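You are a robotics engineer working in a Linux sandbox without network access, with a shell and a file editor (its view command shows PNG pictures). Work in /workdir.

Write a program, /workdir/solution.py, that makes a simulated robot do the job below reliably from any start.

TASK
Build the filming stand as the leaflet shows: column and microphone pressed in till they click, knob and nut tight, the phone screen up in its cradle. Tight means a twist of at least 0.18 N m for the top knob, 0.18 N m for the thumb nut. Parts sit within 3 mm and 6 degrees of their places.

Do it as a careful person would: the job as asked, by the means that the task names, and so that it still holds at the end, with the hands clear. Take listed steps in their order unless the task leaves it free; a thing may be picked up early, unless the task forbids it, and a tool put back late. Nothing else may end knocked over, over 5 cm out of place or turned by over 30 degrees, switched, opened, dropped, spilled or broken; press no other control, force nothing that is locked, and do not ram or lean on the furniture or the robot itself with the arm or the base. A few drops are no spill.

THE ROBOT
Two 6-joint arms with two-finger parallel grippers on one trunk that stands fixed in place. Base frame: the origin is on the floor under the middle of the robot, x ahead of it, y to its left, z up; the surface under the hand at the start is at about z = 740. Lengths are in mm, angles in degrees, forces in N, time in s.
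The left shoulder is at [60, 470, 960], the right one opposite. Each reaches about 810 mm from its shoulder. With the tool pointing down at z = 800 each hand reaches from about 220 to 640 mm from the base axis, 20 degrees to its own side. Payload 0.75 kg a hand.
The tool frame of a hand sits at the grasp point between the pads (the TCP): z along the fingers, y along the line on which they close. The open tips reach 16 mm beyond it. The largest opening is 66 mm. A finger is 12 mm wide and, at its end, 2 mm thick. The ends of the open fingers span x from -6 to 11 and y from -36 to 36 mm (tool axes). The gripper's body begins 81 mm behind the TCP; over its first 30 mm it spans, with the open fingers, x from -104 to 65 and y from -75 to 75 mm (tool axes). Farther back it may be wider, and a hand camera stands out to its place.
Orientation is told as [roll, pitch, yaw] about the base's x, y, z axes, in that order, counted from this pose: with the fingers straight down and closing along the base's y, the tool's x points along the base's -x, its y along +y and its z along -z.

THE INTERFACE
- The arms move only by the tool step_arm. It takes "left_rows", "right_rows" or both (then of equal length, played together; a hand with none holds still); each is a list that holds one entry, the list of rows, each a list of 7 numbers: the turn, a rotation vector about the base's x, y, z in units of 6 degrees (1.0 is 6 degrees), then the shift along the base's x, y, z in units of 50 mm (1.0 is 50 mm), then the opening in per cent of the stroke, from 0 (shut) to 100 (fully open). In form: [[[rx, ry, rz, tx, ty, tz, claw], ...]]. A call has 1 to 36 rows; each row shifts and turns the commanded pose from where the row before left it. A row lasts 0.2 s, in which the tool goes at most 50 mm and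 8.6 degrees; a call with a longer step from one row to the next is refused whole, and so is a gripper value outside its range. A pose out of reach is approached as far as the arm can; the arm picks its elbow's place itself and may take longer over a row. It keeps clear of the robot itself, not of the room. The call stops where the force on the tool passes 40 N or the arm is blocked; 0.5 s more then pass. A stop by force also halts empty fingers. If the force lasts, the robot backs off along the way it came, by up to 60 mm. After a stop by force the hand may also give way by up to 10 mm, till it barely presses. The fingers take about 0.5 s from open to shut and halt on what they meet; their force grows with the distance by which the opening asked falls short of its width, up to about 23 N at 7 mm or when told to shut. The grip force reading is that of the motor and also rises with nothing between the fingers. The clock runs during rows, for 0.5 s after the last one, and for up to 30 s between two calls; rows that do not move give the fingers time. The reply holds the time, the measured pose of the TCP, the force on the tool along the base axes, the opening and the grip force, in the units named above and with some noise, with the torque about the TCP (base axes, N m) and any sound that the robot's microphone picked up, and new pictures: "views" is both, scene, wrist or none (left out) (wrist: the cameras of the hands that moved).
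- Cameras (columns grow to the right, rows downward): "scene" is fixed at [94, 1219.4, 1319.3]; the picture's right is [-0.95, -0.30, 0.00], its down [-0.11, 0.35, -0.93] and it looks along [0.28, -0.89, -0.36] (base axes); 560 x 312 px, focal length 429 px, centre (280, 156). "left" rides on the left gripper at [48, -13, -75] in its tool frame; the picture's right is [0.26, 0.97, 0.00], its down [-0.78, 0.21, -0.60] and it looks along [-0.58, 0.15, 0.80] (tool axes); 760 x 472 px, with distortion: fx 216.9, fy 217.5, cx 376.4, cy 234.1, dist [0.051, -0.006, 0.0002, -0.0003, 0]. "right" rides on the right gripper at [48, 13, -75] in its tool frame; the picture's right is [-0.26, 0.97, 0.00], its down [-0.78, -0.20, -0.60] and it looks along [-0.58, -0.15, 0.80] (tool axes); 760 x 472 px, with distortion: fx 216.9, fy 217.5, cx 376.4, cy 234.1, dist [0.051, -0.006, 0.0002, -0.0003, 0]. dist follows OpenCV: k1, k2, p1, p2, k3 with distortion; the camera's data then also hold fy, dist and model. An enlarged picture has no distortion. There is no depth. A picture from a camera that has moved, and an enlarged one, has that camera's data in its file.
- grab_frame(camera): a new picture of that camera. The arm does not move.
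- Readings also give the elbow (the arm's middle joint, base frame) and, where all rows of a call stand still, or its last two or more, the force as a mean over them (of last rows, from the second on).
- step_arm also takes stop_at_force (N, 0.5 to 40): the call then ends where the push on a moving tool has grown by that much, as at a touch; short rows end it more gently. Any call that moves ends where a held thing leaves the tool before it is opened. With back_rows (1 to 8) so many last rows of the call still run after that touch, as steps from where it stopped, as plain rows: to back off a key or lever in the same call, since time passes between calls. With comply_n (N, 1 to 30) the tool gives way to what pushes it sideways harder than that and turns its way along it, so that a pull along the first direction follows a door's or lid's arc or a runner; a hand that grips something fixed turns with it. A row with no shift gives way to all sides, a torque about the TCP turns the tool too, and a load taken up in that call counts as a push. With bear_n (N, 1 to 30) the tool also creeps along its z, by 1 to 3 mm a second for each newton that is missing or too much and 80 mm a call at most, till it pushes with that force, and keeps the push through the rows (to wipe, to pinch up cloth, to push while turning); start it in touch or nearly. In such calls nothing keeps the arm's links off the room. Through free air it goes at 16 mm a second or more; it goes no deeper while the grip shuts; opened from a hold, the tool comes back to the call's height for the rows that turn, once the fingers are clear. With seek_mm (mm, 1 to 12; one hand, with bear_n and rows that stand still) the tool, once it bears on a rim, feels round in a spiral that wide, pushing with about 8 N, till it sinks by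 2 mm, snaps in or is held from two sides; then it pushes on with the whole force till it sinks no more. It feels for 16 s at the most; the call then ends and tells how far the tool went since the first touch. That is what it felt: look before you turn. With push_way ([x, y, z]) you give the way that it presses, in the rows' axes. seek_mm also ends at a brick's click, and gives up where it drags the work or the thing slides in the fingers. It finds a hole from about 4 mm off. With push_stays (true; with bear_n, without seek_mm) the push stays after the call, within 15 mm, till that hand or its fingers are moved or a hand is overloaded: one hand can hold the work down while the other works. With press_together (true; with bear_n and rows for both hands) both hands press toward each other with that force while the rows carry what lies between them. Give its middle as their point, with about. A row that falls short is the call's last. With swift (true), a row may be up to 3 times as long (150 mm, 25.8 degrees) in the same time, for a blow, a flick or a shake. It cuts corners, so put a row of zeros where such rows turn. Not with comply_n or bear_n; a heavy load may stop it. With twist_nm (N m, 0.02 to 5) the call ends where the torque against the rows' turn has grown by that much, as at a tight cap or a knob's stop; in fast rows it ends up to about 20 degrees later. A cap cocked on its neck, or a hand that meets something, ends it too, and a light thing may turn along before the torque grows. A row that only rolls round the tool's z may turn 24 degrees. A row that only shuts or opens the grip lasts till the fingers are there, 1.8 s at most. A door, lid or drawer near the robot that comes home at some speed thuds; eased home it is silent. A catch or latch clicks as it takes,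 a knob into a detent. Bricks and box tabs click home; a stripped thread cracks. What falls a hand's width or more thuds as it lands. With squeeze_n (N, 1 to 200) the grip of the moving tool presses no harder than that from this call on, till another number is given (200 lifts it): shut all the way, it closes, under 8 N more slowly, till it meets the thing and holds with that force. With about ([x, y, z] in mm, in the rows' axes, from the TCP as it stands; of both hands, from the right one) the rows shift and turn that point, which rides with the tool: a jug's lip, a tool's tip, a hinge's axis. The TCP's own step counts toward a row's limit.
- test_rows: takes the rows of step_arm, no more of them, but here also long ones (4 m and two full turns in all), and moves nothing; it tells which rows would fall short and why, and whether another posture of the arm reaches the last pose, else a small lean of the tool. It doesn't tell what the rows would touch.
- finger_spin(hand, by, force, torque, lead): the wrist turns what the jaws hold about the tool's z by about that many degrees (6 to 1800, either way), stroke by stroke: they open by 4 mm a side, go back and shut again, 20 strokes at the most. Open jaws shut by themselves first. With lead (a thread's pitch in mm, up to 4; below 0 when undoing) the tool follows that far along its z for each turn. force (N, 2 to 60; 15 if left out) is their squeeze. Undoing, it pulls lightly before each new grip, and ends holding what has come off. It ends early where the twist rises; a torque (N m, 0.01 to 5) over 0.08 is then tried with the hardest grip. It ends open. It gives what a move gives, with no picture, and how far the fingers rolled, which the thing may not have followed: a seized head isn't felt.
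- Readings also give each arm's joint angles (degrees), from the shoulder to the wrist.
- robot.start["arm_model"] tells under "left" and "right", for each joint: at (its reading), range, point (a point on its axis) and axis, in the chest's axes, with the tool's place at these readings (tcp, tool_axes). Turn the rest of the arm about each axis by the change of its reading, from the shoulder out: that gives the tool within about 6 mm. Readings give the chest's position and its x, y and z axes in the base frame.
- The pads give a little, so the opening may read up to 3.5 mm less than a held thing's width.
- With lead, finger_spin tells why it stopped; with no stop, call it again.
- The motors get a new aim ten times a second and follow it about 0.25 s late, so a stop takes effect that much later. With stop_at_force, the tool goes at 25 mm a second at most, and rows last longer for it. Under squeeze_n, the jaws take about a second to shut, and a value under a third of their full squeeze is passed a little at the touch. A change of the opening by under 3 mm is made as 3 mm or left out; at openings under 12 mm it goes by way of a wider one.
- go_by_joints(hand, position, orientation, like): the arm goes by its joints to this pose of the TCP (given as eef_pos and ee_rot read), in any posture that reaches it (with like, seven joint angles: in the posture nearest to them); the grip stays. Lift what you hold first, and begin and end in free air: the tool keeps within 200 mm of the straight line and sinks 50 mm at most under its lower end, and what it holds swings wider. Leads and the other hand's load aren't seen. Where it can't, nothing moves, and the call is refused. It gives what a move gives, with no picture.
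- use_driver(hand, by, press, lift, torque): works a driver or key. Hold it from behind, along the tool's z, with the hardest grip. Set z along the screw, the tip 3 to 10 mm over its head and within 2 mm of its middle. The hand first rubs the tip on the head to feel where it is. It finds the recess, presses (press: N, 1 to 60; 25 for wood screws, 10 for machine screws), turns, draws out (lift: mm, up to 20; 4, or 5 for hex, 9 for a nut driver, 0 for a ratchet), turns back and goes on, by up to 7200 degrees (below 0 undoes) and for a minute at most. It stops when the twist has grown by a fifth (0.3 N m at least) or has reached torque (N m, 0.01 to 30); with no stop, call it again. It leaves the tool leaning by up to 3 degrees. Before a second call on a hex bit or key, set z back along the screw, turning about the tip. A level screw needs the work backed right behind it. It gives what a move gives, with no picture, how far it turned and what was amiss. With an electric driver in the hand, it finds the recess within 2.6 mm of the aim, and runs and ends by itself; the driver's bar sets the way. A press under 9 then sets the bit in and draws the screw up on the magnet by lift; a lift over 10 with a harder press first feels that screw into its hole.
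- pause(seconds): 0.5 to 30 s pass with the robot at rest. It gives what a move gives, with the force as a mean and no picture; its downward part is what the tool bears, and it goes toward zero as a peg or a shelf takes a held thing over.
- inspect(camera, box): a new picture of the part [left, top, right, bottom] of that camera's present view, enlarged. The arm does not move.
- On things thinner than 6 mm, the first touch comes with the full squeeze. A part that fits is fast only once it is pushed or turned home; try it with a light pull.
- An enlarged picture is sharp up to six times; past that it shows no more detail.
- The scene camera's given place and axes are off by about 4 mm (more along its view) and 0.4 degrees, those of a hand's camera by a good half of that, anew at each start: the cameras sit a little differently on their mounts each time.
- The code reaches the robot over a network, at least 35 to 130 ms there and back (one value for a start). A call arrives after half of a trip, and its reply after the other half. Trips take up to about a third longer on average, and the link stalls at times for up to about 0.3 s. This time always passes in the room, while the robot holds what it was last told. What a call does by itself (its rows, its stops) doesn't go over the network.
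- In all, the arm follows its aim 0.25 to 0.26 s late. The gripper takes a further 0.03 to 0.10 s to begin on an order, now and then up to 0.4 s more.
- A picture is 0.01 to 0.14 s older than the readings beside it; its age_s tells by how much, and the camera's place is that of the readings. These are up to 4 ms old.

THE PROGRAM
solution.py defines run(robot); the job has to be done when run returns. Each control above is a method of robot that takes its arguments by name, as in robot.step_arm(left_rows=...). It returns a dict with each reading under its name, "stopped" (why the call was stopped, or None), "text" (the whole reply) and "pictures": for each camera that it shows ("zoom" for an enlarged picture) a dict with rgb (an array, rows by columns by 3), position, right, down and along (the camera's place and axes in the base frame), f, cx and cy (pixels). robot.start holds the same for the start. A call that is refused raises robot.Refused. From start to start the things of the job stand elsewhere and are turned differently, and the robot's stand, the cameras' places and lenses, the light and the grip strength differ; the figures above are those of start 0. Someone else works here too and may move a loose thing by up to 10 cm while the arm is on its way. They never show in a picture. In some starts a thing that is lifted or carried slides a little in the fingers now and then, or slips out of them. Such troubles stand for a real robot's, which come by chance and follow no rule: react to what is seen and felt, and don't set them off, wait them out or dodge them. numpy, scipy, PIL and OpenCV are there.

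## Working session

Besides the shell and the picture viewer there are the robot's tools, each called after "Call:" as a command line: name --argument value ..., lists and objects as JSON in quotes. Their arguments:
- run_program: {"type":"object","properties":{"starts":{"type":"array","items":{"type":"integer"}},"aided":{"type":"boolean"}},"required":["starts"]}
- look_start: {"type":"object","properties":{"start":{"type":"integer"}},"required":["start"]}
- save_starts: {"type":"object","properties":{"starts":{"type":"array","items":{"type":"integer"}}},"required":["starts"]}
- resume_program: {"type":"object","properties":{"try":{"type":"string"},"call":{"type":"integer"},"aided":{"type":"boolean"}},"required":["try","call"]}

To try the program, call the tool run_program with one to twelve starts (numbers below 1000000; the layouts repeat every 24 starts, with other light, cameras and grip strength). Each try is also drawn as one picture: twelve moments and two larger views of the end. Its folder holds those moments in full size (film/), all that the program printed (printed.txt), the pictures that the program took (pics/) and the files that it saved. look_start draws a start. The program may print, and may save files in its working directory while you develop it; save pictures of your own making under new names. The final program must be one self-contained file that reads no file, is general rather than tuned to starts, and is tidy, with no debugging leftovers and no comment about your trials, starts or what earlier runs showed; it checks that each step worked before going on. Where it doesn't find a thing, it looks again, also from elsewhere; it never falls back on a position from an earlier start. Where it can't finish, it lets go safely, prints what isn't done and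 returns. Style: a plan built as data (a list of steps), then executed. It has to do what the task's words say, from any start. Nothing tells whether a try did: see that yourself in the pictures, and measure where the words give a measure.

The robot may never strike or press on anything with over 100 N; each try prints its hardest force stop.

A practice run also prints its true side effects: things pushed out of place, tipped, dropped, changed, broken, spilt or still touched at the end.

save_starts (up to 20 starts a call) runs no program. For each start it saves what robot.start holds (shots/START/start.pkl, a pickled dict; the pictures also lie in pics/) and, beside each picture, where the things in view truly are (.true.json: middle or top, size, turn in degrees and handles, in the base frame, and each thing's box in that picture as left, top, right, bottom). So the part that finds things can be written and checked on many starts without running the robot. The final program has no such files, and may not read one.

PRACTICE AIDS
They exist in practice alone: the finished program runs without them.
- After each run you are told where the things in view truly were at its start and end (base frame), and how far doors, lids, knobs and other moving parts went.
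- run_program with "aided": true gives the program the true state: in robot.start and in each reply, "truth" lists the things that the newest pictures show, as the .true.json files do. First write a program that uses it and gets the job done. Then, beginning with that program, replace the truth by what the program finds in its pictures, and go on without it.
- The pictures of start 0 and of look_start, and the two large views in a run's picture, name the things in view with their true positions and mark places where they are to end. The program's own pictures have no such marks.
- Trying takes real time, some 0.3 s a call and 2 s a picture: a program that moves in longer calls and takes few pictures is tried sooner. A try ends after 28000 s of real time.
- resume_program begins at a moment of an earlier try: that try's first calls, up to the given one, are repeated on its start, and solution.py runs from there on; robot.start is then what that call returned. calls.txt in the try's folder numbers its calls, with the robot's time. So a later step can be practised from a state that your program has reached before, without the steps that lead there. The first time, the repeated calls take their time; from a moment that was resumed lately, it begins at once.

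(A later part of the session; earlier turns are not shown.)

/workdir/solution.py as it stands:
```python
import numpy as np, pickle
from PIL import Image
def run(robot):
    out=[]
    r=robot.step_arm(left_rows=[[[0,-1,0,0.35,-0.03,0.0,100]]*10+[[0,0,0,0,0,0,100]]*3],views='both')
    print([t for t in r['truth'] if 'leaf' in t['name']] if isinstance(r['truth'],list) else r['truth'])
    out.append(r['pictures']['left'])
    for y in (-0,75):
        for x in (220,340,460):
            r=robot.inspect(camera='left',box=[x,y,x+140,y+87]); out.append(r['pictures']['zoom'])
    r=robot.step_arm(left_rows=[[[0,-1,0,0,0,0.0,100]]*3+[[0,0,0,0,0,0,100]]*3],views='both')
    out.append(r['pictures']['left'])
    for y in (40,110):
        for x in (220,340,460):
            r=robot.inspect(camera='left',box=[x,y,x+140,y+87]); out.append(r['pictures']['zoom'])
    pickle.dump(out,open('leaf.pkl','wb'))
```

View /workdir/dev/leaf_a.png

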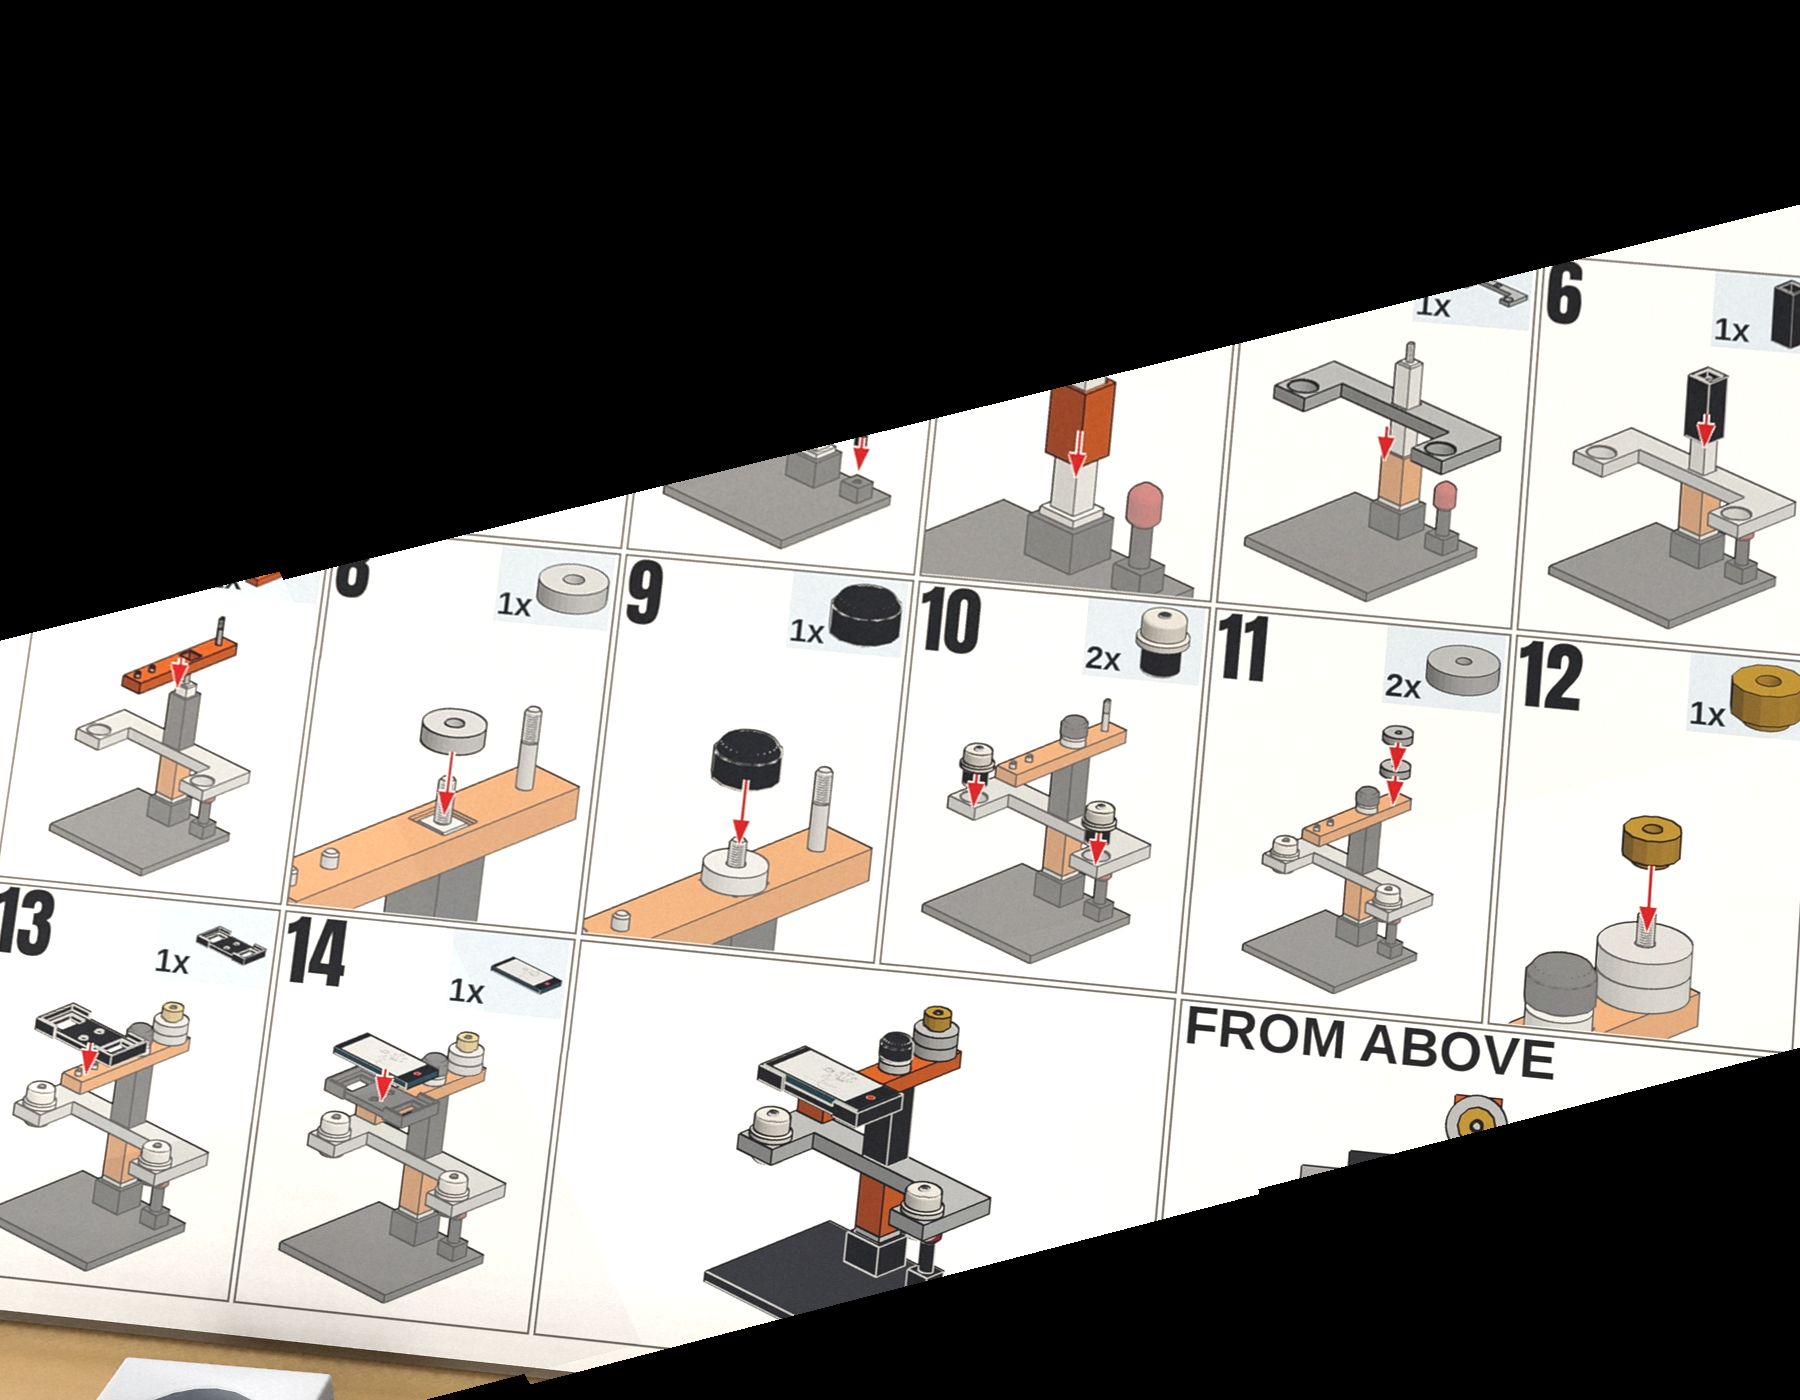

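```bash
cd /workdir; python3 -c "
from PIL import Image
im=Image.open('dev/leaf_b.png').resize((1200,933)); im.save('dev/leaf_b2.png')"
```

```text
(no output)
```

View /workdir/dev/leaf_b2.png

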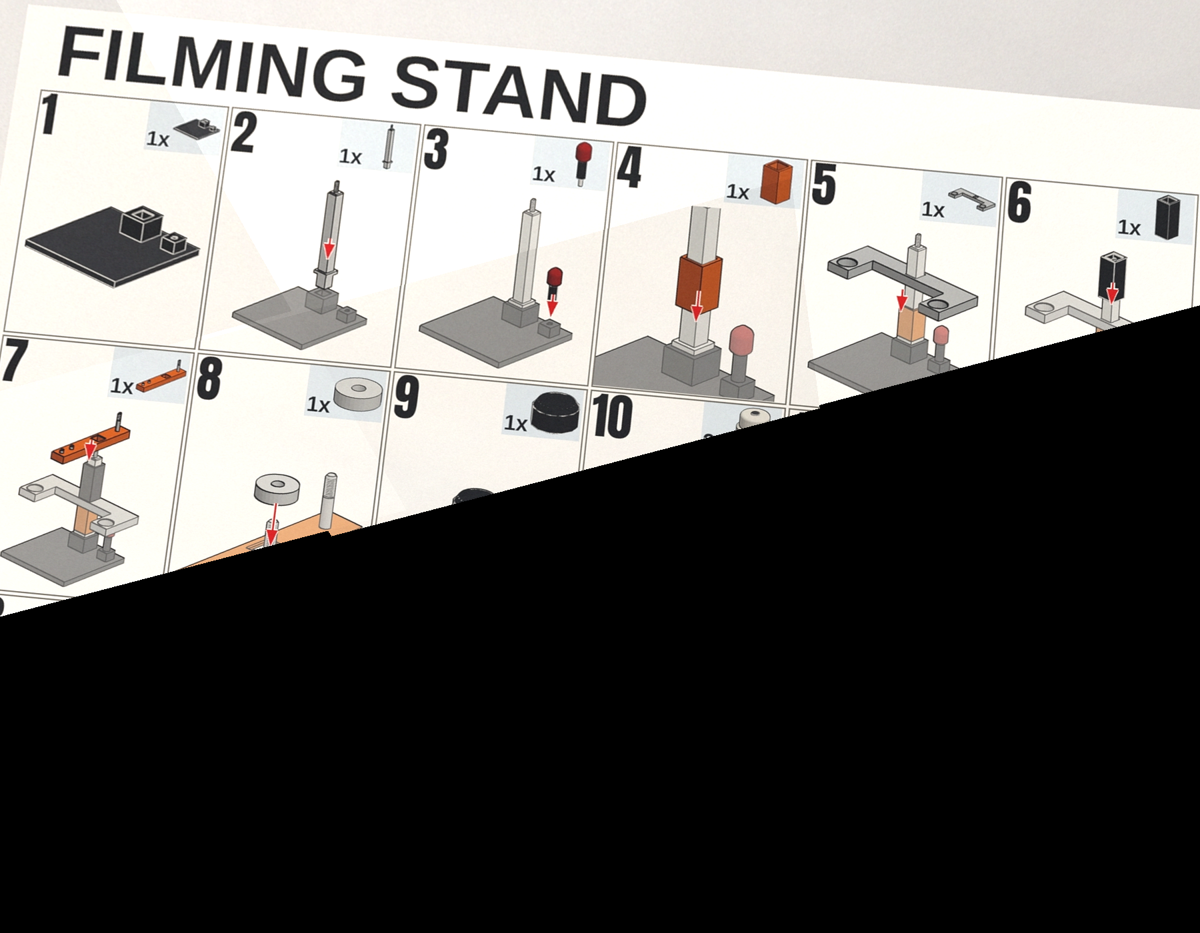

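Call:
save_starts --starts '[12,13]'

```text
shots/12: start.pkl, pics/000_scene.true.json, pics/000_right.true.json, pics/000_left.true.json
shots/13: start.pkl, pics/000_scene.true.json, pics/000_right.true.json, pics/000_left.true.json
```

```bash
cd /workdir; cat > dev/tab.py <<'EOF'
import json,glob,pickle,collections
import numpy as np
T=collections.defaultdict(list)
for s in range(14):
    seen={}
    for c in ('scene','left','right'):
        for t in json.load(open(f'shots/{s}/pics/000_{c}.true.json'))['things']:
            seen[(t['name'],tuple(t['centre']))]=t
    b=[t for t in seen.values() if t['name']=='stand base'][0]
    for (n,c),t in seen.items():
        T[n].append((s,c,t['yaw'],t['tilt'],t['size'],t['foot_top_z'],np.array(c)-b['centre'],[k for k in t if k not in('name','centre','size','yaw','tilt','foot_top_z','box')]))
for n,l in T.items():
    print(n,l[0][4],l[0][5],l[0][7])
    print('   '+'; '.join(f"{s}:({c[0]:.0f},{c[1]:.0f},{c[2]:.0f}) y{y:.0f}"+(f" t{t}" if t else '') for s,c,y,t,sz,f,d,k in l))
    print('   sizes',set(tuple(x[4]) for x in l))
EOF
python3 dev/tab.py
python3 - <<'EOF'
from PIL import Image
W=Image.new('RGB',(560*3,312*4))
for i in range(12):
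    W.paste(Image.open(f'/workdir/shots/{i}/pics/000_scene.png'),((i%3)*560,(i//3)*312))
W.save('/workdir/dev/scenes.png')
EOF
```

```text
short spacer [30.0, 30.0, 55.0] [746.0, 801.0] []
   0:(423,122,773) y-163; 1:(319,32,773) y-40; 2:(573,138,773) y82; 3:(313,120,773) y174; 4:(334,139,773) y156; 5:(374,70,773) y76; 6:(459,386,773) y-119; 7:(629,-83,773) y8; 8:(373,193,773) y100; 9:(394,295,773) y92; 10:(594,90,773) y100; 11:(576,-79,773) y37; 12:(527,15,773) y-155; 13:(465,205,773) y-90
   sizes {(30.0, 30.0, 55.0)}
long spacer [30.0, 30.0, 75.0] [746.0, 821.0] []
   0:(383,22,783) y-8; 1:(591,-98,783) y100; 2:(338,178,783) y176; 3:(534,-27,783) y-154; 4:(443,343,783) y-41; 5:(366,-52,783) y-90; 6:(570,7,783) y-100; 7:(429,189,783) y-86; 8:(660,120,783) y179; 9:(543,-47,783) y-83; 10:(570,42,783) y7; 11:(606,-13,783) y2; 12:(524,194,783) y-49; 13:(425,-55,783) y-7
   sizes {(30.0, 30.0, 75.0)}
lamp yoke [234.0, 92.0, 16.0] [746.0, 762.0] []
   0:(625,328,754) y90; 1:(548,117,754) y-90; 2:(579,327,754) y77; 3:(498,217,754) y-90; 4:(585,303,754) y57; 5:(579,403,754) y89; 6:(548,267,754) y-90; 7:(643,171,754) y-84; 8:(598,267,754) y-90; 9:(556,329,754) y14; 10:(605,297,754) y-3; 11:(548,167,754) y-90; 12:(571,345,754) y-177 t3; 13:(668,258,754) y90
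   sizes {(234.0, 92.0, 16.0)}
spot lamp [40.0, 40.0, 46.0] [746.0, 792.0] []
   0:(634,-249,769) y-109; 0:(630,-358,769) y-91; 1:(608,-306,769) y72; 1:(532,-475,769) y-120; 2:(546,-203,769) y20; 2:(583,-295,769) y26; 3:(533,-435,769) y173; 3:(305,-352,769) y61; 4:(584,-289,769) y24; 4:(534,-433,769) y117; 5:(601,-178,769) y124; 5:(533,-265,769) y-66; 6:(552,-388,769) y44; 6:(584,-309,769) y116; 7:(637,-392,769) y-16; 7:(580,-476,769) y151; 8:(584,-224,769) y71; 8:(594,-291,769) y43; 9:(557,-316,769) y83; 9:(545,-390,769) y-153; 10:(469,-232,769) y-4; 10:(397,-299,769) y60; 11:(607,-359,769) y-146; 11:(570,-479,769) y162; 12:(464,-219,769) y-27; 12:(553,-379,769) y-165; 13:(701,-217,769) y152; 13:(654,-368,769) y119
   sizes {(40.0, 40.0, 46.0)}
camera boom [32.0, 190.0, 56.0] [746.0, 801.0] []
   0:(503,255,774) y0; 1:(453,105,774) y0; 2:(453,305,774) y0; 3:(402,278,774) y-4; 4:(453,205,774) y0; 5:(503,305,774) y0; 6:(449,205,774) y-4; 7:(520,229,774) y11; 8:(503,255,774) y0; 9:(555,134,774) y173; 10:(453,255,774) y0; 11:(453,155,774) y0; 12:(403,255,774) y0; 13:(553,255,774) y0
   sizes {(32.0, 190.0, 56.0)}
thick washer [30.0, 29.0, 9.0] [746.0, 755.0] []
   0:(544,-369,750) y93; 1:(588,-446,750) y-93; 2:(316,-223,750) y23; 3:(428,-299,750) y9; 4:(514,-342,750) y-3; 5:(637,-327,750) y88; 6:(322,-178,750) y54; 7:(452,-388,750) y23; 8:(622,-380,750) y-97; 9:(497,-305,750) y141; 10:(511,-305,750) y-167; 11:(417,-327,750) y94; 12:(425,-295,750) y-90; 13:(575,-295,750) y-90
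   sizes {(30.0, 29.0, 9.0)}
counterweight [42.0, 40.0, 12.0] [746.0, 758.0] []
   0:(503,-154,752) y10; 0:(551,-256,752) y-65; 1:(315,-517,752) y70; 1:(450,-446,752) y-103; 2:(447,-99,752) y-114; 2:(441,-172,752) y11; 3:(548,-267,752) y-99; 3:(272,-437,752) y-43; 4:(518,-203,752) y8; 4:(512,-290,752) y-93; 5:(525,-100,752) y-90; 5:(525,-175,752) y-90; 6:(441,-163,752) y173; 6:(447,-270,752) y151; 7:(499,-256,752) y133; 7:(491,-322,752) y167; 8:(503,-169,752) y5; 8:(517,-243,752) y1; 9:(425,-150,752) y-90; 9:(413,-223,752) y165; 10:(419,-369,752) y68; 10:(318,-308,752) y-24; 11:(472,-389,752) y90; 11:(475,-263,752) y54; 12:(425,-150,752) y-90; 12:(274,-323,752) y109; 13:(579,-163,752) y-127; 13:(575,-225,752) y-90
   sizes {(42.0, 40.0, 12.0)}
phone cradle [125.0, 63.0, 15.0] [746.0, 761.0] []
   0:(381,343,753) y91; 1:(357,193,753) y48; 2:(352,344,753) y87; 3:(315,270,753) y-90; 4:(331,285,753) y104; 5:(371,224,753) y93; 6:(338,247,753) y-68; 7:(385,287,753) y-79; 8:(415,320,753) y-90; 9:(315,320,753) y-90; 10:(360,209,753) y66; 11:(334,203,753) y118; 12:(333,391,753) y-92; 13:(443,411,753) y117 t5
   sizes {(125.0, 63.0, 15.0)}
phone [118.0, 56.0, 9.0] [758.0, 767.0] []
   0:(425,-195,762) y-90; 1:(375,-345,762) y-90; 2:(375,-145,762) y-90; 3:(325,-245,762) y-90; 4:(375,-245,762) y-90; 5:(425,-145,762) y-90; 6:(375,-195,762) y-90; 7:(425,-295,762) y-90; 8:(425,-195,762) y-90; 9:(325,-195,762) y-90; 10:(375,-195,762) y-90; 11:(375,-295,762) y-90; 12:(325,-195,762) y-90; 13:(475,-195,762) y-90
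   sizes {(118.0, 56.0, 9.0)}
square column [30.0, 30.0, 218.0] [740.0, 777.0] []
   0:(567,-157,759) y-122 t92; 1:(470,-312,761) y-121 t90; 2:(439,-234,759) y-143 t92; 3:(482,-239,759) y106 t92; 4:(598,-371,758) y-36 t88; 5:(665,-161,757) y17 t94; 6:(493,-210,759) y107 t92; 7:(615,-260,859) y-90; 8:(475,-307,759) y98 t92; 9:(560,-179,758) y5 t94; 10:(523,-169,759) y-104 t92; 11:(404,-458,756) y-95 t90; 12:(518,-313,759) y-90 t92; 13:(440,-370,756) y-54 t90
   sizes {(30.0, 30.0, 218.0)}
top knob [32.0, 31.0, 24.0] [746.0, 770.0] []
   0:(488,-359,758) y-180; 1:(505,-372,758) y85; 2:(475,-307,758) y-90; 3:(451,-425,758) y-31; 4:(452,-377,758) y-141; 5:(384,-257,758) y94; 6:(460,-340,758) y-67; 7:(562,-369,758) y-4; 8:(552,-366,758) y5; 9:(463,-358,758) y165; 10:(569,-305,758) y41; 11:(451,-482,758) y-105; 12:(456,-370,758) y-172; 13:(630,-280,758) y-82
   sizes {(32.0, 31.0, 24.0)}
thumb nut [26.0, 25.0, 16.0] [746.0, 762.0] []
   0:(395,-282,754) y101; 1:(402,-502,754) y153; 2:(414,-294,754) y76; 3:(374,-391,754) y-71; 4:(448,-208,754) y-92; 5:(374,-334,754) y-124; 6:(520,-154,754) y80; 7:(370,-465,754) y11; 8:(359,-145,752) y-159 t44; 9:(356,-327,754) y-10; 10:(613,-241,754) y-3; 11:(336,-424,754) y-77; 12:(364,-382,754) y76; 13:(439,-293,754) y67
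   sizes {(26.0, 25.0, 16.0)}
microphone [23.0, 23.0, 74.0] [740.0, 772.0] []
   0:(498,-300,756) y-12 t83; 1:(311,-480,753) y57 t93; 2:(500,-116,759) y-19 t94; 3:(564,-340,753) y95 t94; 4:(281,-398,750) y18 t83; 5:(476,-296,756) y-76 t83; 6:(384,-321,756) y-18 t83; 7:(385,-413,756) y145 t83; 8:(349,-325,752) y-51 t92; 9:(426,-280,756) y-24 t83; 10:(538,-377,756) y110 t83; 11:(333,-380,756) y153 t83; 12:(639,-268,750) y-77 t83; 13:(517,-293,756) y11 t83
   sizes {(23.0, 23.0, 74.0)}
stand base [170.0, 170.0, 42.0] [746.0, 788.0] []
   0:(500,5,767) y-90; 1:(450,-145,767) y-90; 2:(450,55,767) y-90; 3:(400,-45,767) y-90; 4:(450,-45,767) y-90; 5:(500,55,767) y-90; 6:(450,5,767) y-90; 7:(500,-95,767) y-90; 8:(500,5,767) y-90; 9:(400,5,767) y-90; 10:(450,5,767) y-90; 11:(450,-95,767) y-90; 12:(400,5,767) y-90; 13:(550,5,767) y-90
   sizes {(170.0, 170.0, 42.0)}
```

View /workdir/dev/scenes.png

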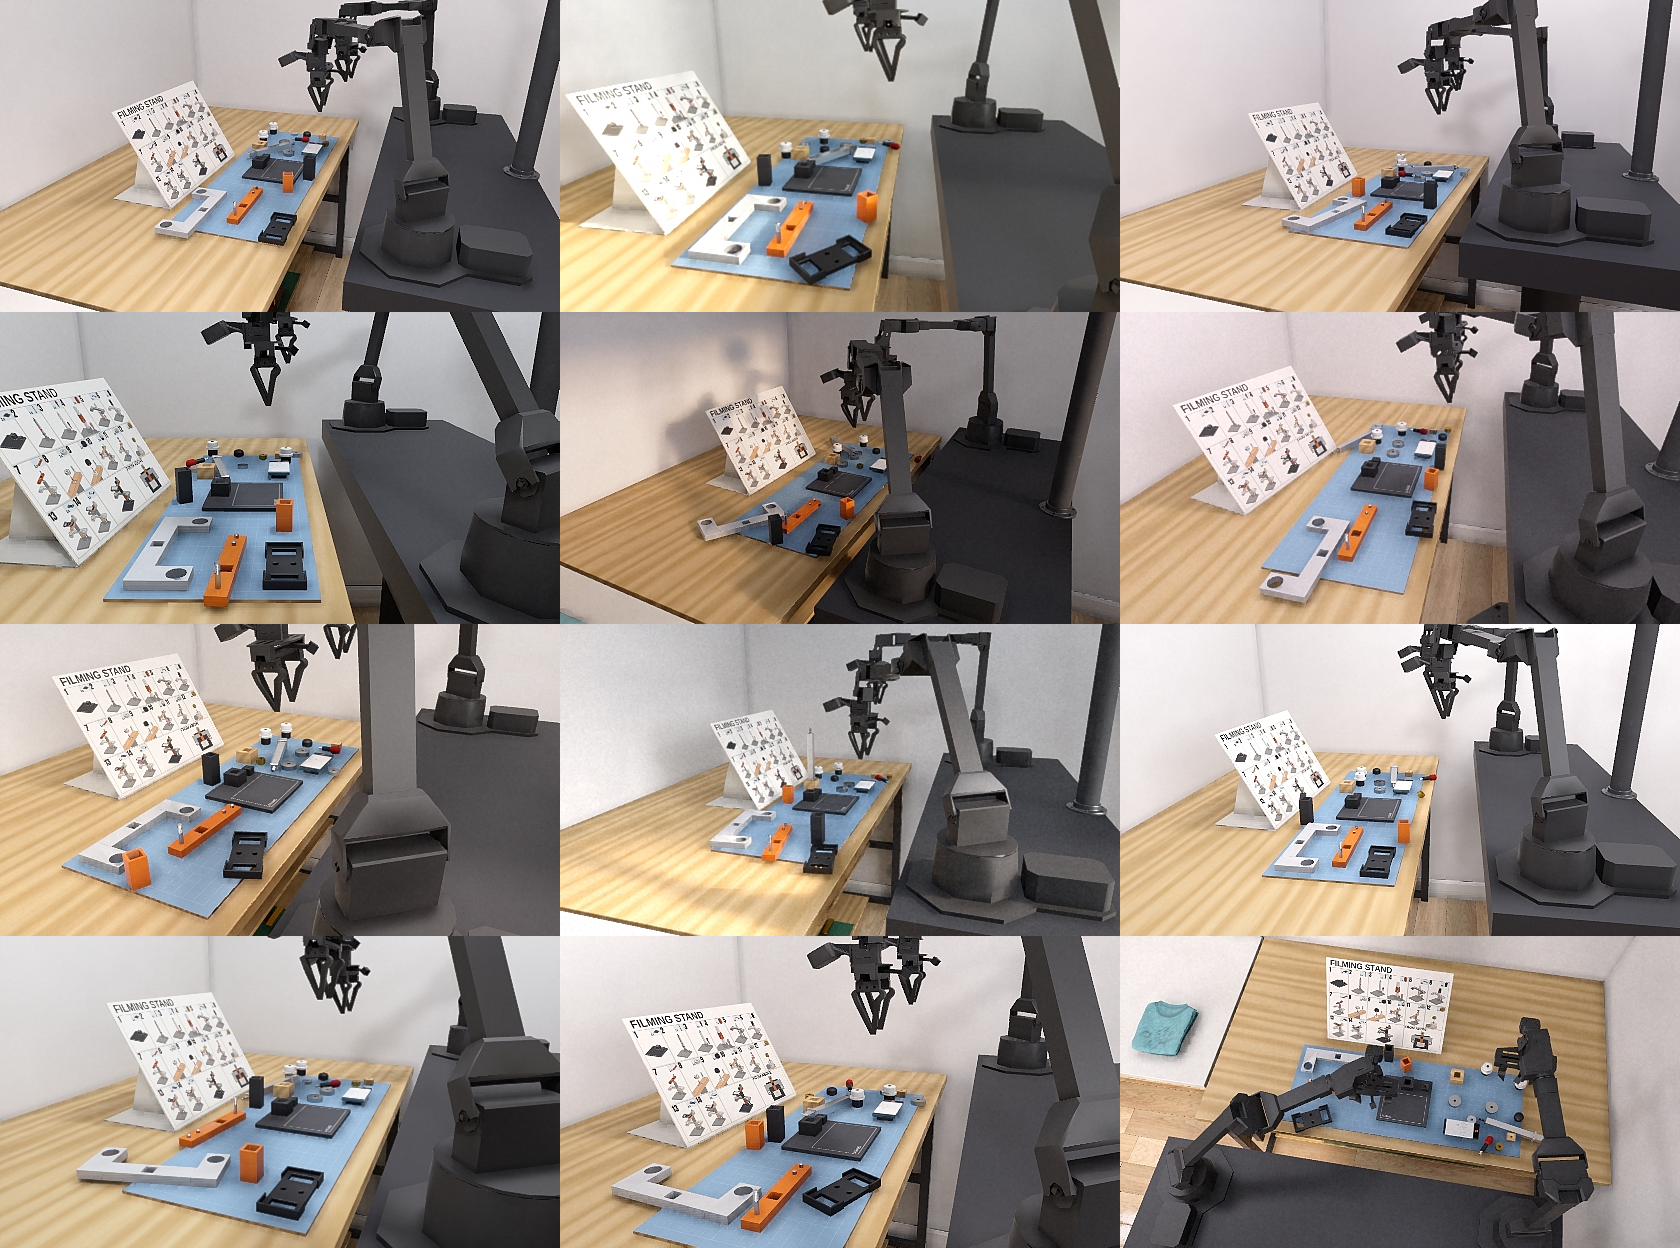

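```bash
cd /workdir; cat > dev/lib0.py <<'EOF'
import numpy as np, pickle, time, os
from scipy.spatial.transform import Rotation as Rot
DOWN=np.diag([-1.,1,-1])
def rpy2R(r): return Rot.from_euler('xyz',r,degrees=True).as_matrix()@DOWN
def R2rpy(R): return Rot.from_matrix(R@DOWN).as_euler('xyz',degrees=True)
def toolR(az,tilt,roll=0):
    return Rot.from_euler('z',az,degrees=True).as_matrix()@Rot.from_euler('y',-tilt,degrees=True).as_matrix()@DOWN@Rot.from_euler('z',roll,degrees=True).as_matrix()
class Dev:
    def __init__(s,robot):
        s.r=robot; s.last=dict(robot.start); s.log=[]; s.claw={h:min(100,s.last[h+'_width']/.66) for h in('left','right')}
        s.cmd={h:s.pose(h) for h in('left','right')}
    def pose(s,h): return np.array(s.last[h+'_eef_pos']),rpy2R(s.last[h+'_ee_rot'])
    def upd(s,r):
        s.last.update({k:v for k,v in r.items() if k!='pictures'}); return r
    def rows(s,h,rows,**k):
        return s.upd(s.r.step_arm(**{h+'_rows':[[list(map(float,x)) for x in rows]]},**k))
    def move(s,h,p,R=None,v=30,w=6,hold=0,**k):
        p0,R0=s.cmd[h]; R=R0 if R is None else R; p=np.array(p,float)
        rv=np.degrees(Rot.from_matrix(R@R0.T).as_rotvec()); d=p-p0
        n=int(max(1,np.ceil(np.linalg.norm(d)/v),np.ceil(np.linalg.norm(rv)/w)))
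        rows=[[*(rv/n/6),*(d/n/50),s.claw[h]]]*n+[[0]*6+[s.claw[h]]]*hold
        for i in range(0,len(rows),36):
            r=s.rows(h,rows[i:i+36],**k)
            if r['stopped']: print('stopped',r['stopped']); break
        s.cmd[h]=(p,R); return r
    def grip(s,h,c,n=4,**k):
        s.claw[h]=c; return s.rows(h,[[0]*6+[c]]*n,**k)
    def err(s,h):
        p,R=s.pose(h); return np.round(p-s.cmd[h][0],1),np.round(np.degrees(Rot.from_matrix(R@s.cmd[h][1].T).as_rotvec()),1)
    def snap(s,cam,box=None,tag=''):
        r=s.r.inspect(camera=cam,box=[int(b) for b in box]) if box else s.r.grab_frame(camera=cam)
        s.upd(r); p=dict(r['pictures']['zoom' if box else cam]); p.update(cam=cam,tag=tag,box=box,read={k:v for k,v in s.last.items() if k not in('pictures','text')}); s.log.append(p); return p
    def save(s,name='log.pkl'): pickle.dump(s.log,open(name,'wb'))
EOF
cat > dev/e1.py <<'EOF'
def run(robot):
    d=Dev(robot); h='right'
    print(os.getcwd(),os.cpu_count())
    t=time.time()
    def show(tag): print(tag,*d.err(h),d.last[h+'_contact_force'],d.last[h+'_moment'],d.last[h+'_joint angles'],d.last['time_s'])
    r=d.move(h,[560,-60,1030],toolR(40,55)); show('go'); print(r['text'])
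    for i in range(4): d.move(h,d.cmd[h][0],hold=2); show('zero')
    for ax in range(3):
        for sg in [1]*6+[-1]*8:
            e=np.zeros(3); e[ax]=sg
            d.move(h,d.cmd[h][0]+e); show('ax%d %+d'%(ax,sg))
    print('real',time.time()-t); t=time.time()
    r=robot.grab_frame(camera='right'); print(list(r.keys()),r['text'],time.time()-t); t=time.time()
    r=robot.inspect(camera='right',box=[300,100,430,180]); print(list(r.keys()),time.time()-t)
    r=robot.test_rows(right_rows=[[[0,0,0,4,0,0,100]]]); print(r)
EOF
cat dev/lib0.py dev/e1.py > solution.py
```

```text
(no output)
```

Call:
run_program --starts '[0]'

```text
start 0: the program ran to its end; ended at 42 s after 50 calls; force stops 0; side effects: none; picture: runs/007_start0/film.png
truly, at the start (base frame, mm): short spacer middle [423.0, 122.0, 773.0], turned -163.0 degrees; long spacer middle [383.0, 22.0, 783.0], turned -8.0 degrees; lamp yoke middle [625.0, 328.0, 754.0], turned 90.0 degrees; spot lamp middle [634.0, -249.0, 769.0], turned -109.0 degrees; spot lamp middle [630.0, -358.0, 769.0], turned -91.0 degrees; camera boom middle [503.0, 255.0, 774.0], turned 0.0 degrees; thick washer middle [544.0, -369.0, 750.0], turned 93.0 degrees; counterweight middle [503.0, -154.0, 752.0], turned 10.0 degrees; counterweight middle [551.0, -256.0, 752.0], turned -65.0 degrees; phone cradle middle [381.0, 343.0, 753.0], turned 91.0 degrees; phone middle [425.0, -195.0, 762.0], turned -90.0 degrees; square column middle [567.0, -157.0, 759.0], turned -122.0 degrees; top knob middle [488.0, -359.0, 758.0], turned -180.0 degrees; thumb nut middle [395.0, -282.0, 754.0], turned 101.0 degrees; microphone middle [498.0, -300.0, 756.0], turned -12.0 degrees; stand base middle [500.0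, 5.0, 767.0], turned -90.0 degrees
truly, at the end (base frame, mm): short spacer middle [423.0, 122.0, 773.0], turned -163.0 degrees; long spacer middle [383.0, 22.0, 783.0], turned -8.0 degrees; lamp yoke middle [625.0, 328.0, 754.0], turned 90.0 degrees; spot lamp middle [634.0, -249.0, 769.0], turned -109.0 degrees; spot lamp middle [630.0, -358.0, 769.0], turned -91.0 degrees; camera boom middle [503.0, 255.0, 774.0], turned 0.0 degrees; thick washer middle [544.0, -369.0, 750.0], turned 93.0 degrees; counterweight middle [503.0, -154.0, 752.0], turned 10.0 degrees; counterweight middle [551.0, -256.0, 752.0], turned -65.0 degrees; phone cradle middle [381.0, 343.0, 753.0], turned 91.0 degrees; phone middle [425.0, -195.0, 762.0], turned -90.0 degrees; square column middle [567.0, -157.0, 759.0], turned -122.0 degrees; top knob middle [488.0, -359.0, 758.0], turned -180.0 degrees; thumb nut middle [395.0, -282.0, 754.0], turned 101.0 degrees; microphone middle [498.0, -300.0, 756.0], turned -12.0 degrees; stand base middle [500.0, 5.0, 767.0], turned -90.0 degrees
.3] [-0.09, 0.12, 0.0] [39.2, 27.8, 0.0, 74.2, 3.5, 24.7, -3.9] 29.2
ax1 -1 [  0.1   3.7 -13.5] [-0.8  1.4  0.7] [4.1, 2.7, 1.0] [-0.04, 0.05, 0.0] [39.1, 27.7, 0.0, 74.2, 3.6, 24.7, -4.1] 30.2
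ax2 +1 [  0.1   3.4 -14.4] [-0.8  1.4  0.7] [0.9, 1.3, -0.8] [0.04, -0.02, 0.0] [39.1, 27.7, 0.0, 74.3, 3.7, 24.7, -4.1] 31.0
ax2 +1 [  0.2   3.3 -15.3] [-0.8  1.4  0.8] [0.5, 0.9, -0.2] [-0.01, -0.07, 0.04] [39.1, 27.7, 0.0, 74.3, 3.7, 24.7, -4.1] 31.8
ax2 +1 [  0.2   3.2 -16.2] [-0.7  1.4  0.8] [2.8, 2.1, -1.3] [0.03, -0.09, 0.02] [39.0, 27.7, 0.0, 74.3, 3.7, 24.7, -4.2] 32.6
ax2 +1 [  0.    2.9 -17.5] [-0.8  1.5  0.8] [1.4, 2.6, -0.6] [0.06, -0.1, 0.02] [39.0, 27.7, 0.0, 74.3, 3.7, 24.8, -4.2] 33.4
ax2 +1 [  0.    2.6 -18.3] [-0.9  1.6  0.8] [2.2, 2.2, -0.3] [0.05, -0.15, 0.01] [39.0, 27.7, 0.0, 74.3, 3.7, 24.9, -4.2] 34.2
ax2 +1 [ -0.2   2.4 -19.5] [-1.   1.7  0.8] [1.3, 1.3, -2.4] [0.09, -0.09, 0.03] [39.0, 27.6, 0.0, 74.3, 3.7, 25.1, -4.2] 35.0
ax2 -1 [ -0.2   2.4 -18.3] [-1.   1.7  0.8] [2.7, 1.6, -1.6] [0.05, -0.04, 0.03] [39.0, 27.6, 0.0, 74.3, 3.7, 25.1, -4.2] 35.8
ax2 -1 [ -0.3   2.3 -17.1] [-1.   1.7  0.8] [2.9, 3.5, -0.6] [0.0, 0.0, 0.02] [39.0, 27.6, 0.0, 74.3, 3.7, 25.1, -4.2] 36.6
ax2 -1 [ -0.3   2.3 -16. ] [-1.   1.7  0.8] [3.7, 2.7, 0.0] [-0.07, 0.05, 0.01] [39.0, 27.6, 0.0, 74.3, 3.7, 25.1, -4.2] 37.4
ax2 -1 [ -0.1   2.4 -14.7] [-0.8  1.5  0.8] [3.4, 3.2, 0.4] [-0.11, 0.09, 0.0] [39.0, 27.6, 0.0, 74.3, 3.7, 25.0, -4.2] 38.2
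ax2 -1 [  0.    2.4 -13.5] [-0.8  1.5  0.8] [2.7, 1.3, -0.1] [-0.1, 0.05, -0.01] [39.0, 27.5, 0.0, 74.3, 3.7, 24.9, -4.2] 39.0
ax2 -1 [  0.3   2.4 -12.2] [-0.7  1.4  0.7] [1.9, 2.8, -0.3] [-0.1, 0.09, 0.05] [39.0, 27.5, 0.0, 74.3, 3.8, 24.8, -4.2] 39.8
ax2 -1 [  0.4   2.4 -11.6] [-0.6  1.3  0.7] [4.0, 3.3, 0.4] [-0.07, 0.05, -0.01] [39.0, 27.5, 0.0, 74.5, 3.8, 24.4, -4.2] 40.5
ax2 -1 [  0.4   2.4 -10.6] [-0.6  1.2  0.7] [3.0, 3.0, 0.8] [-0.09, 0.07, 0.04] [39.0, 27.5, 0.0, 74.6, 3.8, 24.3, -4.2] 41.3
real 23.37204074859619
['stopped', 'text', 'taken', 'pictures'] taken 1.8384957313537598
['stopped', 'text', '5.89 times; it has an f, cx and cy of its own', 'pictures'] 0.5543451309204102
{'stopped': None, 'text': 'right hand would fall short: row 1 (row 1: the arm is stretched; short by 83.0 mm and 0.0 degrees; no clear posture reaches the last pose from here)', 'right hand would fall short': 'row 1 (row 1: the arm is stretched; short by 83.0 mm and 0.0 degrees; no clear posture reaches the last pose from here)', 'pictures': {}}
```

```bash
cd /workdir; cut -c1-130 runs/007_start0/printed.txt | grep -v '^left\|^right_\|^chest' | head -42
```

```text
/workdir/runs/007_start0 2
go [-2.3 -1.  -5.6] [-0.7  1.1  0.6] [-3.2, -3.6, -0.8] [-0.12, 0.08, 0.01] [39.0, 26.9, 0.0, 74.2, 3.3, 25.3, -3.9] 3.0
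time_s: 3.0
right joints allow a turn about the tool's z of: [180.0, -170.0]
zero [-2.  -0.1 -5.2] [-0.6  1.1  0.6] [-4.4, -2.2, -0.4] [-0.11, 0.07, 0.02] [39.0, 27.0, 0.0, 74.0, 3.5, 25.3, -3.9] 4.2
zero [-1.9  0.  -5. ] [-0.5  1.   0.6] [-4.3, -2.4, -1.0] [-0.08, 0.06, 0.01] [39.0, 27.1, 0.0, 73.9, 3.5, 25.3, -3.9] 5.4
zero [-1.7  0.1 -4.8] [-0.5  1.   0.6] [-2.9, -2.3, -0.8] [-0.09, 0.05, 0.03] [39.0, 27.1, 0.0, 73.9, 3.5, 25.3, -3.9] 6.5
zero [-1.4  0.  -4.4] [-0.5  1.   0.6] [-2.7, -2.8, -0.9] [-0.11, 0.05, 0.01] [39.0, 27.1, 0.0, 73.8, 3.5, 25.3, -3.9] 7.8
ax0 +1 [-2.4  0.6 -5.6] [-0.4  1.1  0.8] [-3.9, -2.6, -0.7] [-0.06, 0.01, 0.01] [39.0, 27.2, 0.0, 73.8, 3.9, 25.2, -4.3] 8.7
ax0 +1 [-3.2  0.6 -5.5] [-0.4  1.1  0.8] [-4.2, -2.4, -0.5] [-0.09, 0.03, -0.01] [38.9, 27.2, 0.0, 73.8, 3.9, 25.2, -4.3] 9.4
ax0 +1 [-2.9  0.1 -7. ] [-0.5  1.1  0.8] [-4.3, -3.5, -0.9] [-0.06, 0.0, 0.04] [38.8, 27.5, 0.0, 73.6, 4.1, 25.2, -4.6] 10.2
ax0 +1 [-3.7  0.2 -6.8] [-0.4  1.1  0.7] [-3.6, -3.3, -0.5] [-0.09, 0.06, 0.06] [38.8, 27.5, 0.0, 73.6, 4.1, 25.2, -4.6] 11.0
ax0 +1 [-3.2  0.5 -5.5] [-0.4  0.9  0.7] [-5.1, -3.5, -1.4] [-0.02, -0.07, 0.04] [38.7, 27.7, 0.0, 73.1, 4.3, 25.2, -4.9] 11.8
ax0 +1 [-2.7  0.  -5.1] [-0.3  0.8  0.7] [-4.3, -3.6, -1.2] [0.07, -0.11, 0.02] [38.6, 27.8, 0.0, 72.9, 4.5, 25.2, -5.1] 12.6
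ax0 -1 [-1.6  0.1 -5.3] [-0.3  0.8  0.7] [-1.7, -0.8, 0.1] [-0.01, 0.02, 0.01] [38.6, 27.8, 0.0, 72.9, 4.5, 25.2, -5.1] 13.4
ax0 -1 [-0.5 -0.1 -5.4] [-0.3  0.8  0.6] [-0.9, -0.4, 1.3] [-0.01, 0.03, 0.01] [38.6, 27.8, 0.0, 72.9, 4.4, 25.2, -5.0] 14.2
ax0 -1 [ 0.5 -0.1 -5.5] [-0.3  0.8  0.6] [0.9, 0.1, 1.5] [0.01, 0.02, 0.0] [38.6, 27.9, 0.0, 72.9, 4.3, 25.2, -4.9] 15.0
ax0 -1 [ 1.5  0.3 -5.8] [-0.3  0.9  0.6] [2.6, 1.8, 1.5] [-0.04, 0.12, -0.03] [38.7, 27.9, 0.0, 72.9, 4.1, 25.2, -4.6] 15.8
ax0 -1 [ 1.8  0.2 -6.9] [-0.4  1.   0.5] [1.6, 1.3, 1.3] [-0.03, 0.15, -0.02] [38.7, 27.8, 0.0, 73.1, 4.0, 25.2, -4.4] 16.6
ax0 -1 [ 1.3  0.5 -9.7] [-0.5  1.1  0.6] [3.1, 2.0, 1.1] [-0.04, 0.12, 0.0] [38.8, 27.8, 0.0, 73.5, 3.8, 25.0, -4.2] 17.4
ax0 -1 [  2.1   0.4 -10.2] [-0.6  1.2  0.5] [2.9, 2.6, 0.9] [-0.04, 0.09, 0.04] [38.8, 27.8, 0.0, 73.6, 3.8, 25.0, -4.2] 18.2
ax0 -1 [  2.3  -0.1 -12.7] [-0.8  1.5  0.6] [3.6, 2.6, 0.3] [-0.03, 0.09, -0.03] [38.8, 27.8, 0.0, 73.9, 3.7, 24.9, -4.2] 19.0
ax1 +1 [  1.2  -0.4 -13.9] [-0.8  1.4  0.6] [3.9, 3.1, -0.3] [-0.09, 0.12, -0.02] [39.0, 27.8, 0.0, 74.2, 3.4, 24.7, -3.8] 19.8
ax1 +1 [  0.3  -0.2 -13.8] [-0.8  1.4  0.6] [0.8, -0.5, 0.0] [-0.04, 0.05, 0.02] [39.2, 27.8, 0.0, 74.2, 3.1, 24.7, -3.5] 20.6
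ax1 +1 [  0.3  -1.2 -13.6] [-0.8  1.4  0.6] [-0.8, -0.6, -0.7] [0.05, 0.01, 0.0] [39.2, 27.8, 0.0, 74.2, 3.1, 24.7, -3.5] 21.3
ax1 +1 [ -0.4  -1.3 -13.3] [-0.8  1.4  0.6] [-1.9, -1.1, 0.1] [0.06, -0.04, -0.02] [39.3, 27.8, 0.0, 74.1, 2.9, 24.7, -3.2] 22.1
ax1 +1 [ -0.1  -1.6 -11.4] [-0.7  1.3  0.5] [-2.4, -2.9, -1.5] [0.1, -0.1, -0.01] [39.4, 27.8, 0.0, 73.9, 2.7, 24.8, -3.0] 22.9
ax1 +1 [ -0.5  -1.9 -10.6] [-0.6  1.2  0.6] [-2.9, -2.5, 0.0] [0.02, -0.05, 0.02] [39.4, 27.8, 0.0, 73.7, 2.6, 24.8, -2.8] 23.7
ax1 -1 [ -0.5  -0.8 -10.4] [-0.6  1.2  0.5] [-3.3, -3.6, -1.7] [0.08, -0.07, -0.02] [39.4, 27.8, 0.0, 73.7, 2.6, 24.8, -2.8] 24.5
ax1 -1 [ -0.4   0.2 -10.2] [-0.6  1.2  0.5] [-0.1, -0.6, -0.4] [-0.01, 0.02, -0.04] [39.4, 27.8, 0.0, 73.7, 2.6, 24.8, -2.8] 25.3
ax1 -1 [ -0.6   1.4 -10.2] [-0.6  1.1  0.6] [0.4, 0.8, 0.6] [-0.05, -0.02, 0.0] [39.4, 27.8, 0.0, 73.7, 2.8, 24.8, -3.1] 26.1
ax1 -1 [ -0.7   2.5 -10.2] [-0.6  1.1  0.8] [-0.2, -0.1, -0.9] [0.01, -0.04, -0.03] [39.4, 27.8, 0.0, 73.7, 2.9, 24.8, -3.3] 26.9
ax1 -1 [ -0.9   3.5 -10.4] [-0.6  1.2  0.8] [3.5, 2.6, 0.7] [-0.07, 0.03, 0.0] [39.4, 27.8, 0.0, 73.7, 3.0, 24.8, -3.4] 27.7
ax1 -1 [ -0.6   3.1 -11.8] [-0.7  1.3  0.8] [3.9, 2.6, 0.7] [-0.08, 0.07, 0.05] [39.3, 27.8, 0.0, 74.0, 3.2, 24.8, -3.6] 28.4
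ax1 -1 [ -0.2   3.2 -13.5] [-0.8  1.4  0.8] [4.7, 3.5, 1.3] [-0.09, 0.12, 0.0] [39.2, 27.8, 0.0, 74.2, 3.5, 24.7, -3.9] 29.2
ax1 -1 [  0.1   3.7 -13.5] [-0.8  1.4  0.7] [4.1, 2.7, 1.0] [-0.04, 0.05, 0.0] [39.1, 27.7, 0.0, 74.2, 3.6, 24.7, -4.1] 30.2
ax2 +1 [  0.1   3.4 -14.4] [-0.8  1.4  0.7] [0.9, 1.3, -0.8] [0.04, -0.02, 0.0] [39.1, 27.7, 0.0, 74.3, 3.7, 24.7, -4.1] 31.0
ax2 +1 [  0.2   3.3 -15.3] [-0.8  1.4  0.8] [0.5, 0.9, -0.2] [-0.01, -0.07, 0.04] [39.1, 27.7, 0.0, 74.3, 3.7, 24.7, -4.1] 31.8
ax2 +1 [  0.2   3.2 -16.2] [-0.7  1.4  0.8] [2.8, 2.1, -1.3] [0.03, -0.09, 0.02] [39.0, 27.7, 0.0, 74.3, 3.7, 24.7, -4.2] 32.6
ax2 +1 [  0.    2.9 -17.5] [-0.8  1.5  0.8] [1.4, 2.6, -0.6] [0.06, -0.1, 0.02] [39.0, 27.7, 0.0, 74.3, 3.7, 24.8, -4.2] 33.4
ax2 +1 [  0.    2.6 -18.3] [-0.9  1.6  0.8] [2.2, 2.2, -0.3] [0.05, -0.15, 0.01] [39.0, 27.7, 0.0, 74.3, 3.7, 24.9, -4.2] 34.2
ax2 +1 [ -0.2   2.4 -19.5] [-1.   1.7  0.8] [1.3, 1.3, -2.4] [0.09, -0.09, 0.03] [39.0, 27.6, 0.0, 74.3, 3.7, 25.1, -4.2] 35.0
```

```bash
cd /workdir; cat >> dev/lib0.py <<'EOF'
CAM={'left':(np.array([48,-13,-75.]),np.array([[0.26,0.97,0],[-0.78,0.21,-0.60],[-0.58,0.15,0.80]])),
     'right':(np.array([48,13,-75.]),np.array([[-0.26,0.97,0],[-0.78,-0.20,-0.60],[-0.58,-0.15,0.80]]))}
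def box_for(d,h,P,rad):
    p,R=d.pose(h); c,A=CAM[h]; q=A@(R.T@(np.array(P)-p)-c)
    u,v=376.4+216.9*q[0]/q[2],234.1+217.5*q[1]/q[2]; hh=max(40,rad*217/q[2]+18); w=hh*760/472
    u=np.clip(u,w,760-w); v=np.clip(v,hh,472-hh)
    return [u-w,v-hh,u+w,v+hh]
def aim(h,P,az,tilt,dist,ray=(0,-0.45,1)):
    R=toolR(az,tilt); c,A=CAM[h]; r=np.array(ray,float); r/=np.linalg.norm(r)
    return np.array(P)-R@(c+A.T@r*dist),R
EOF
cat > dev/e2.py <<'EOF'
def run(robot):
    d=Dev(robot)
    T={}
    for t in robot.start['truth']: T.setdefault(t['name'],t['centre'])
    t0=time.time()
    jobs={'right':[('thumb nut',T['thumb nut'],20),('microphone',T['microphone'],45),('top knob',T['top knob'],22),('thick washer',T['thick washer'],20),('spot lamp',[630,-358,769],35),
       ('counterweight',[503,-154,752],28),('phone',T['phone'],70),('square column',T['square column'],110),('holder',[615,-160,760],45),('socket',[560,-15,775],55)],
       'left':[('short spacer',T['short spacer'],38),('stand base',T['stand base'],100),('camera boom',T['camera boom'],80),('lamp yoke',T['lamp yoke'],100),('phone cradle',T['phone cradle'],60)]}
    for h,l in jobs.items():
        sy=470 if h=='left' else -470
        for name,P,rad in l:
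            az=np.degrees(np.arctan2(P[1]-sy,P[0]-60))
            for k,(da,tilt,dist) in enumerate(((-20,-5,200),(25,45,260))):
                if name in('socket','holder','stand base') and k==0: tilt=15; dist=240
                p,R=aim(h,P,az+da,tilt,dist)
                p[2]=max(p[2],850)
                d.move(h,p,R,hold=2)
                d.snap(h,None,name+str(k)); d.snap(h,box_for(d,h,P,rad),name+str(k))
                print(name,k,*d.err(h),round(time.time()-t0))
        d.move(h,[330,sy*.6,1030],toolR(0,0))
    d.save()
EOF
cat dev/lib0.py dev/e2.py > solution.py
```

```text
(no output)
```

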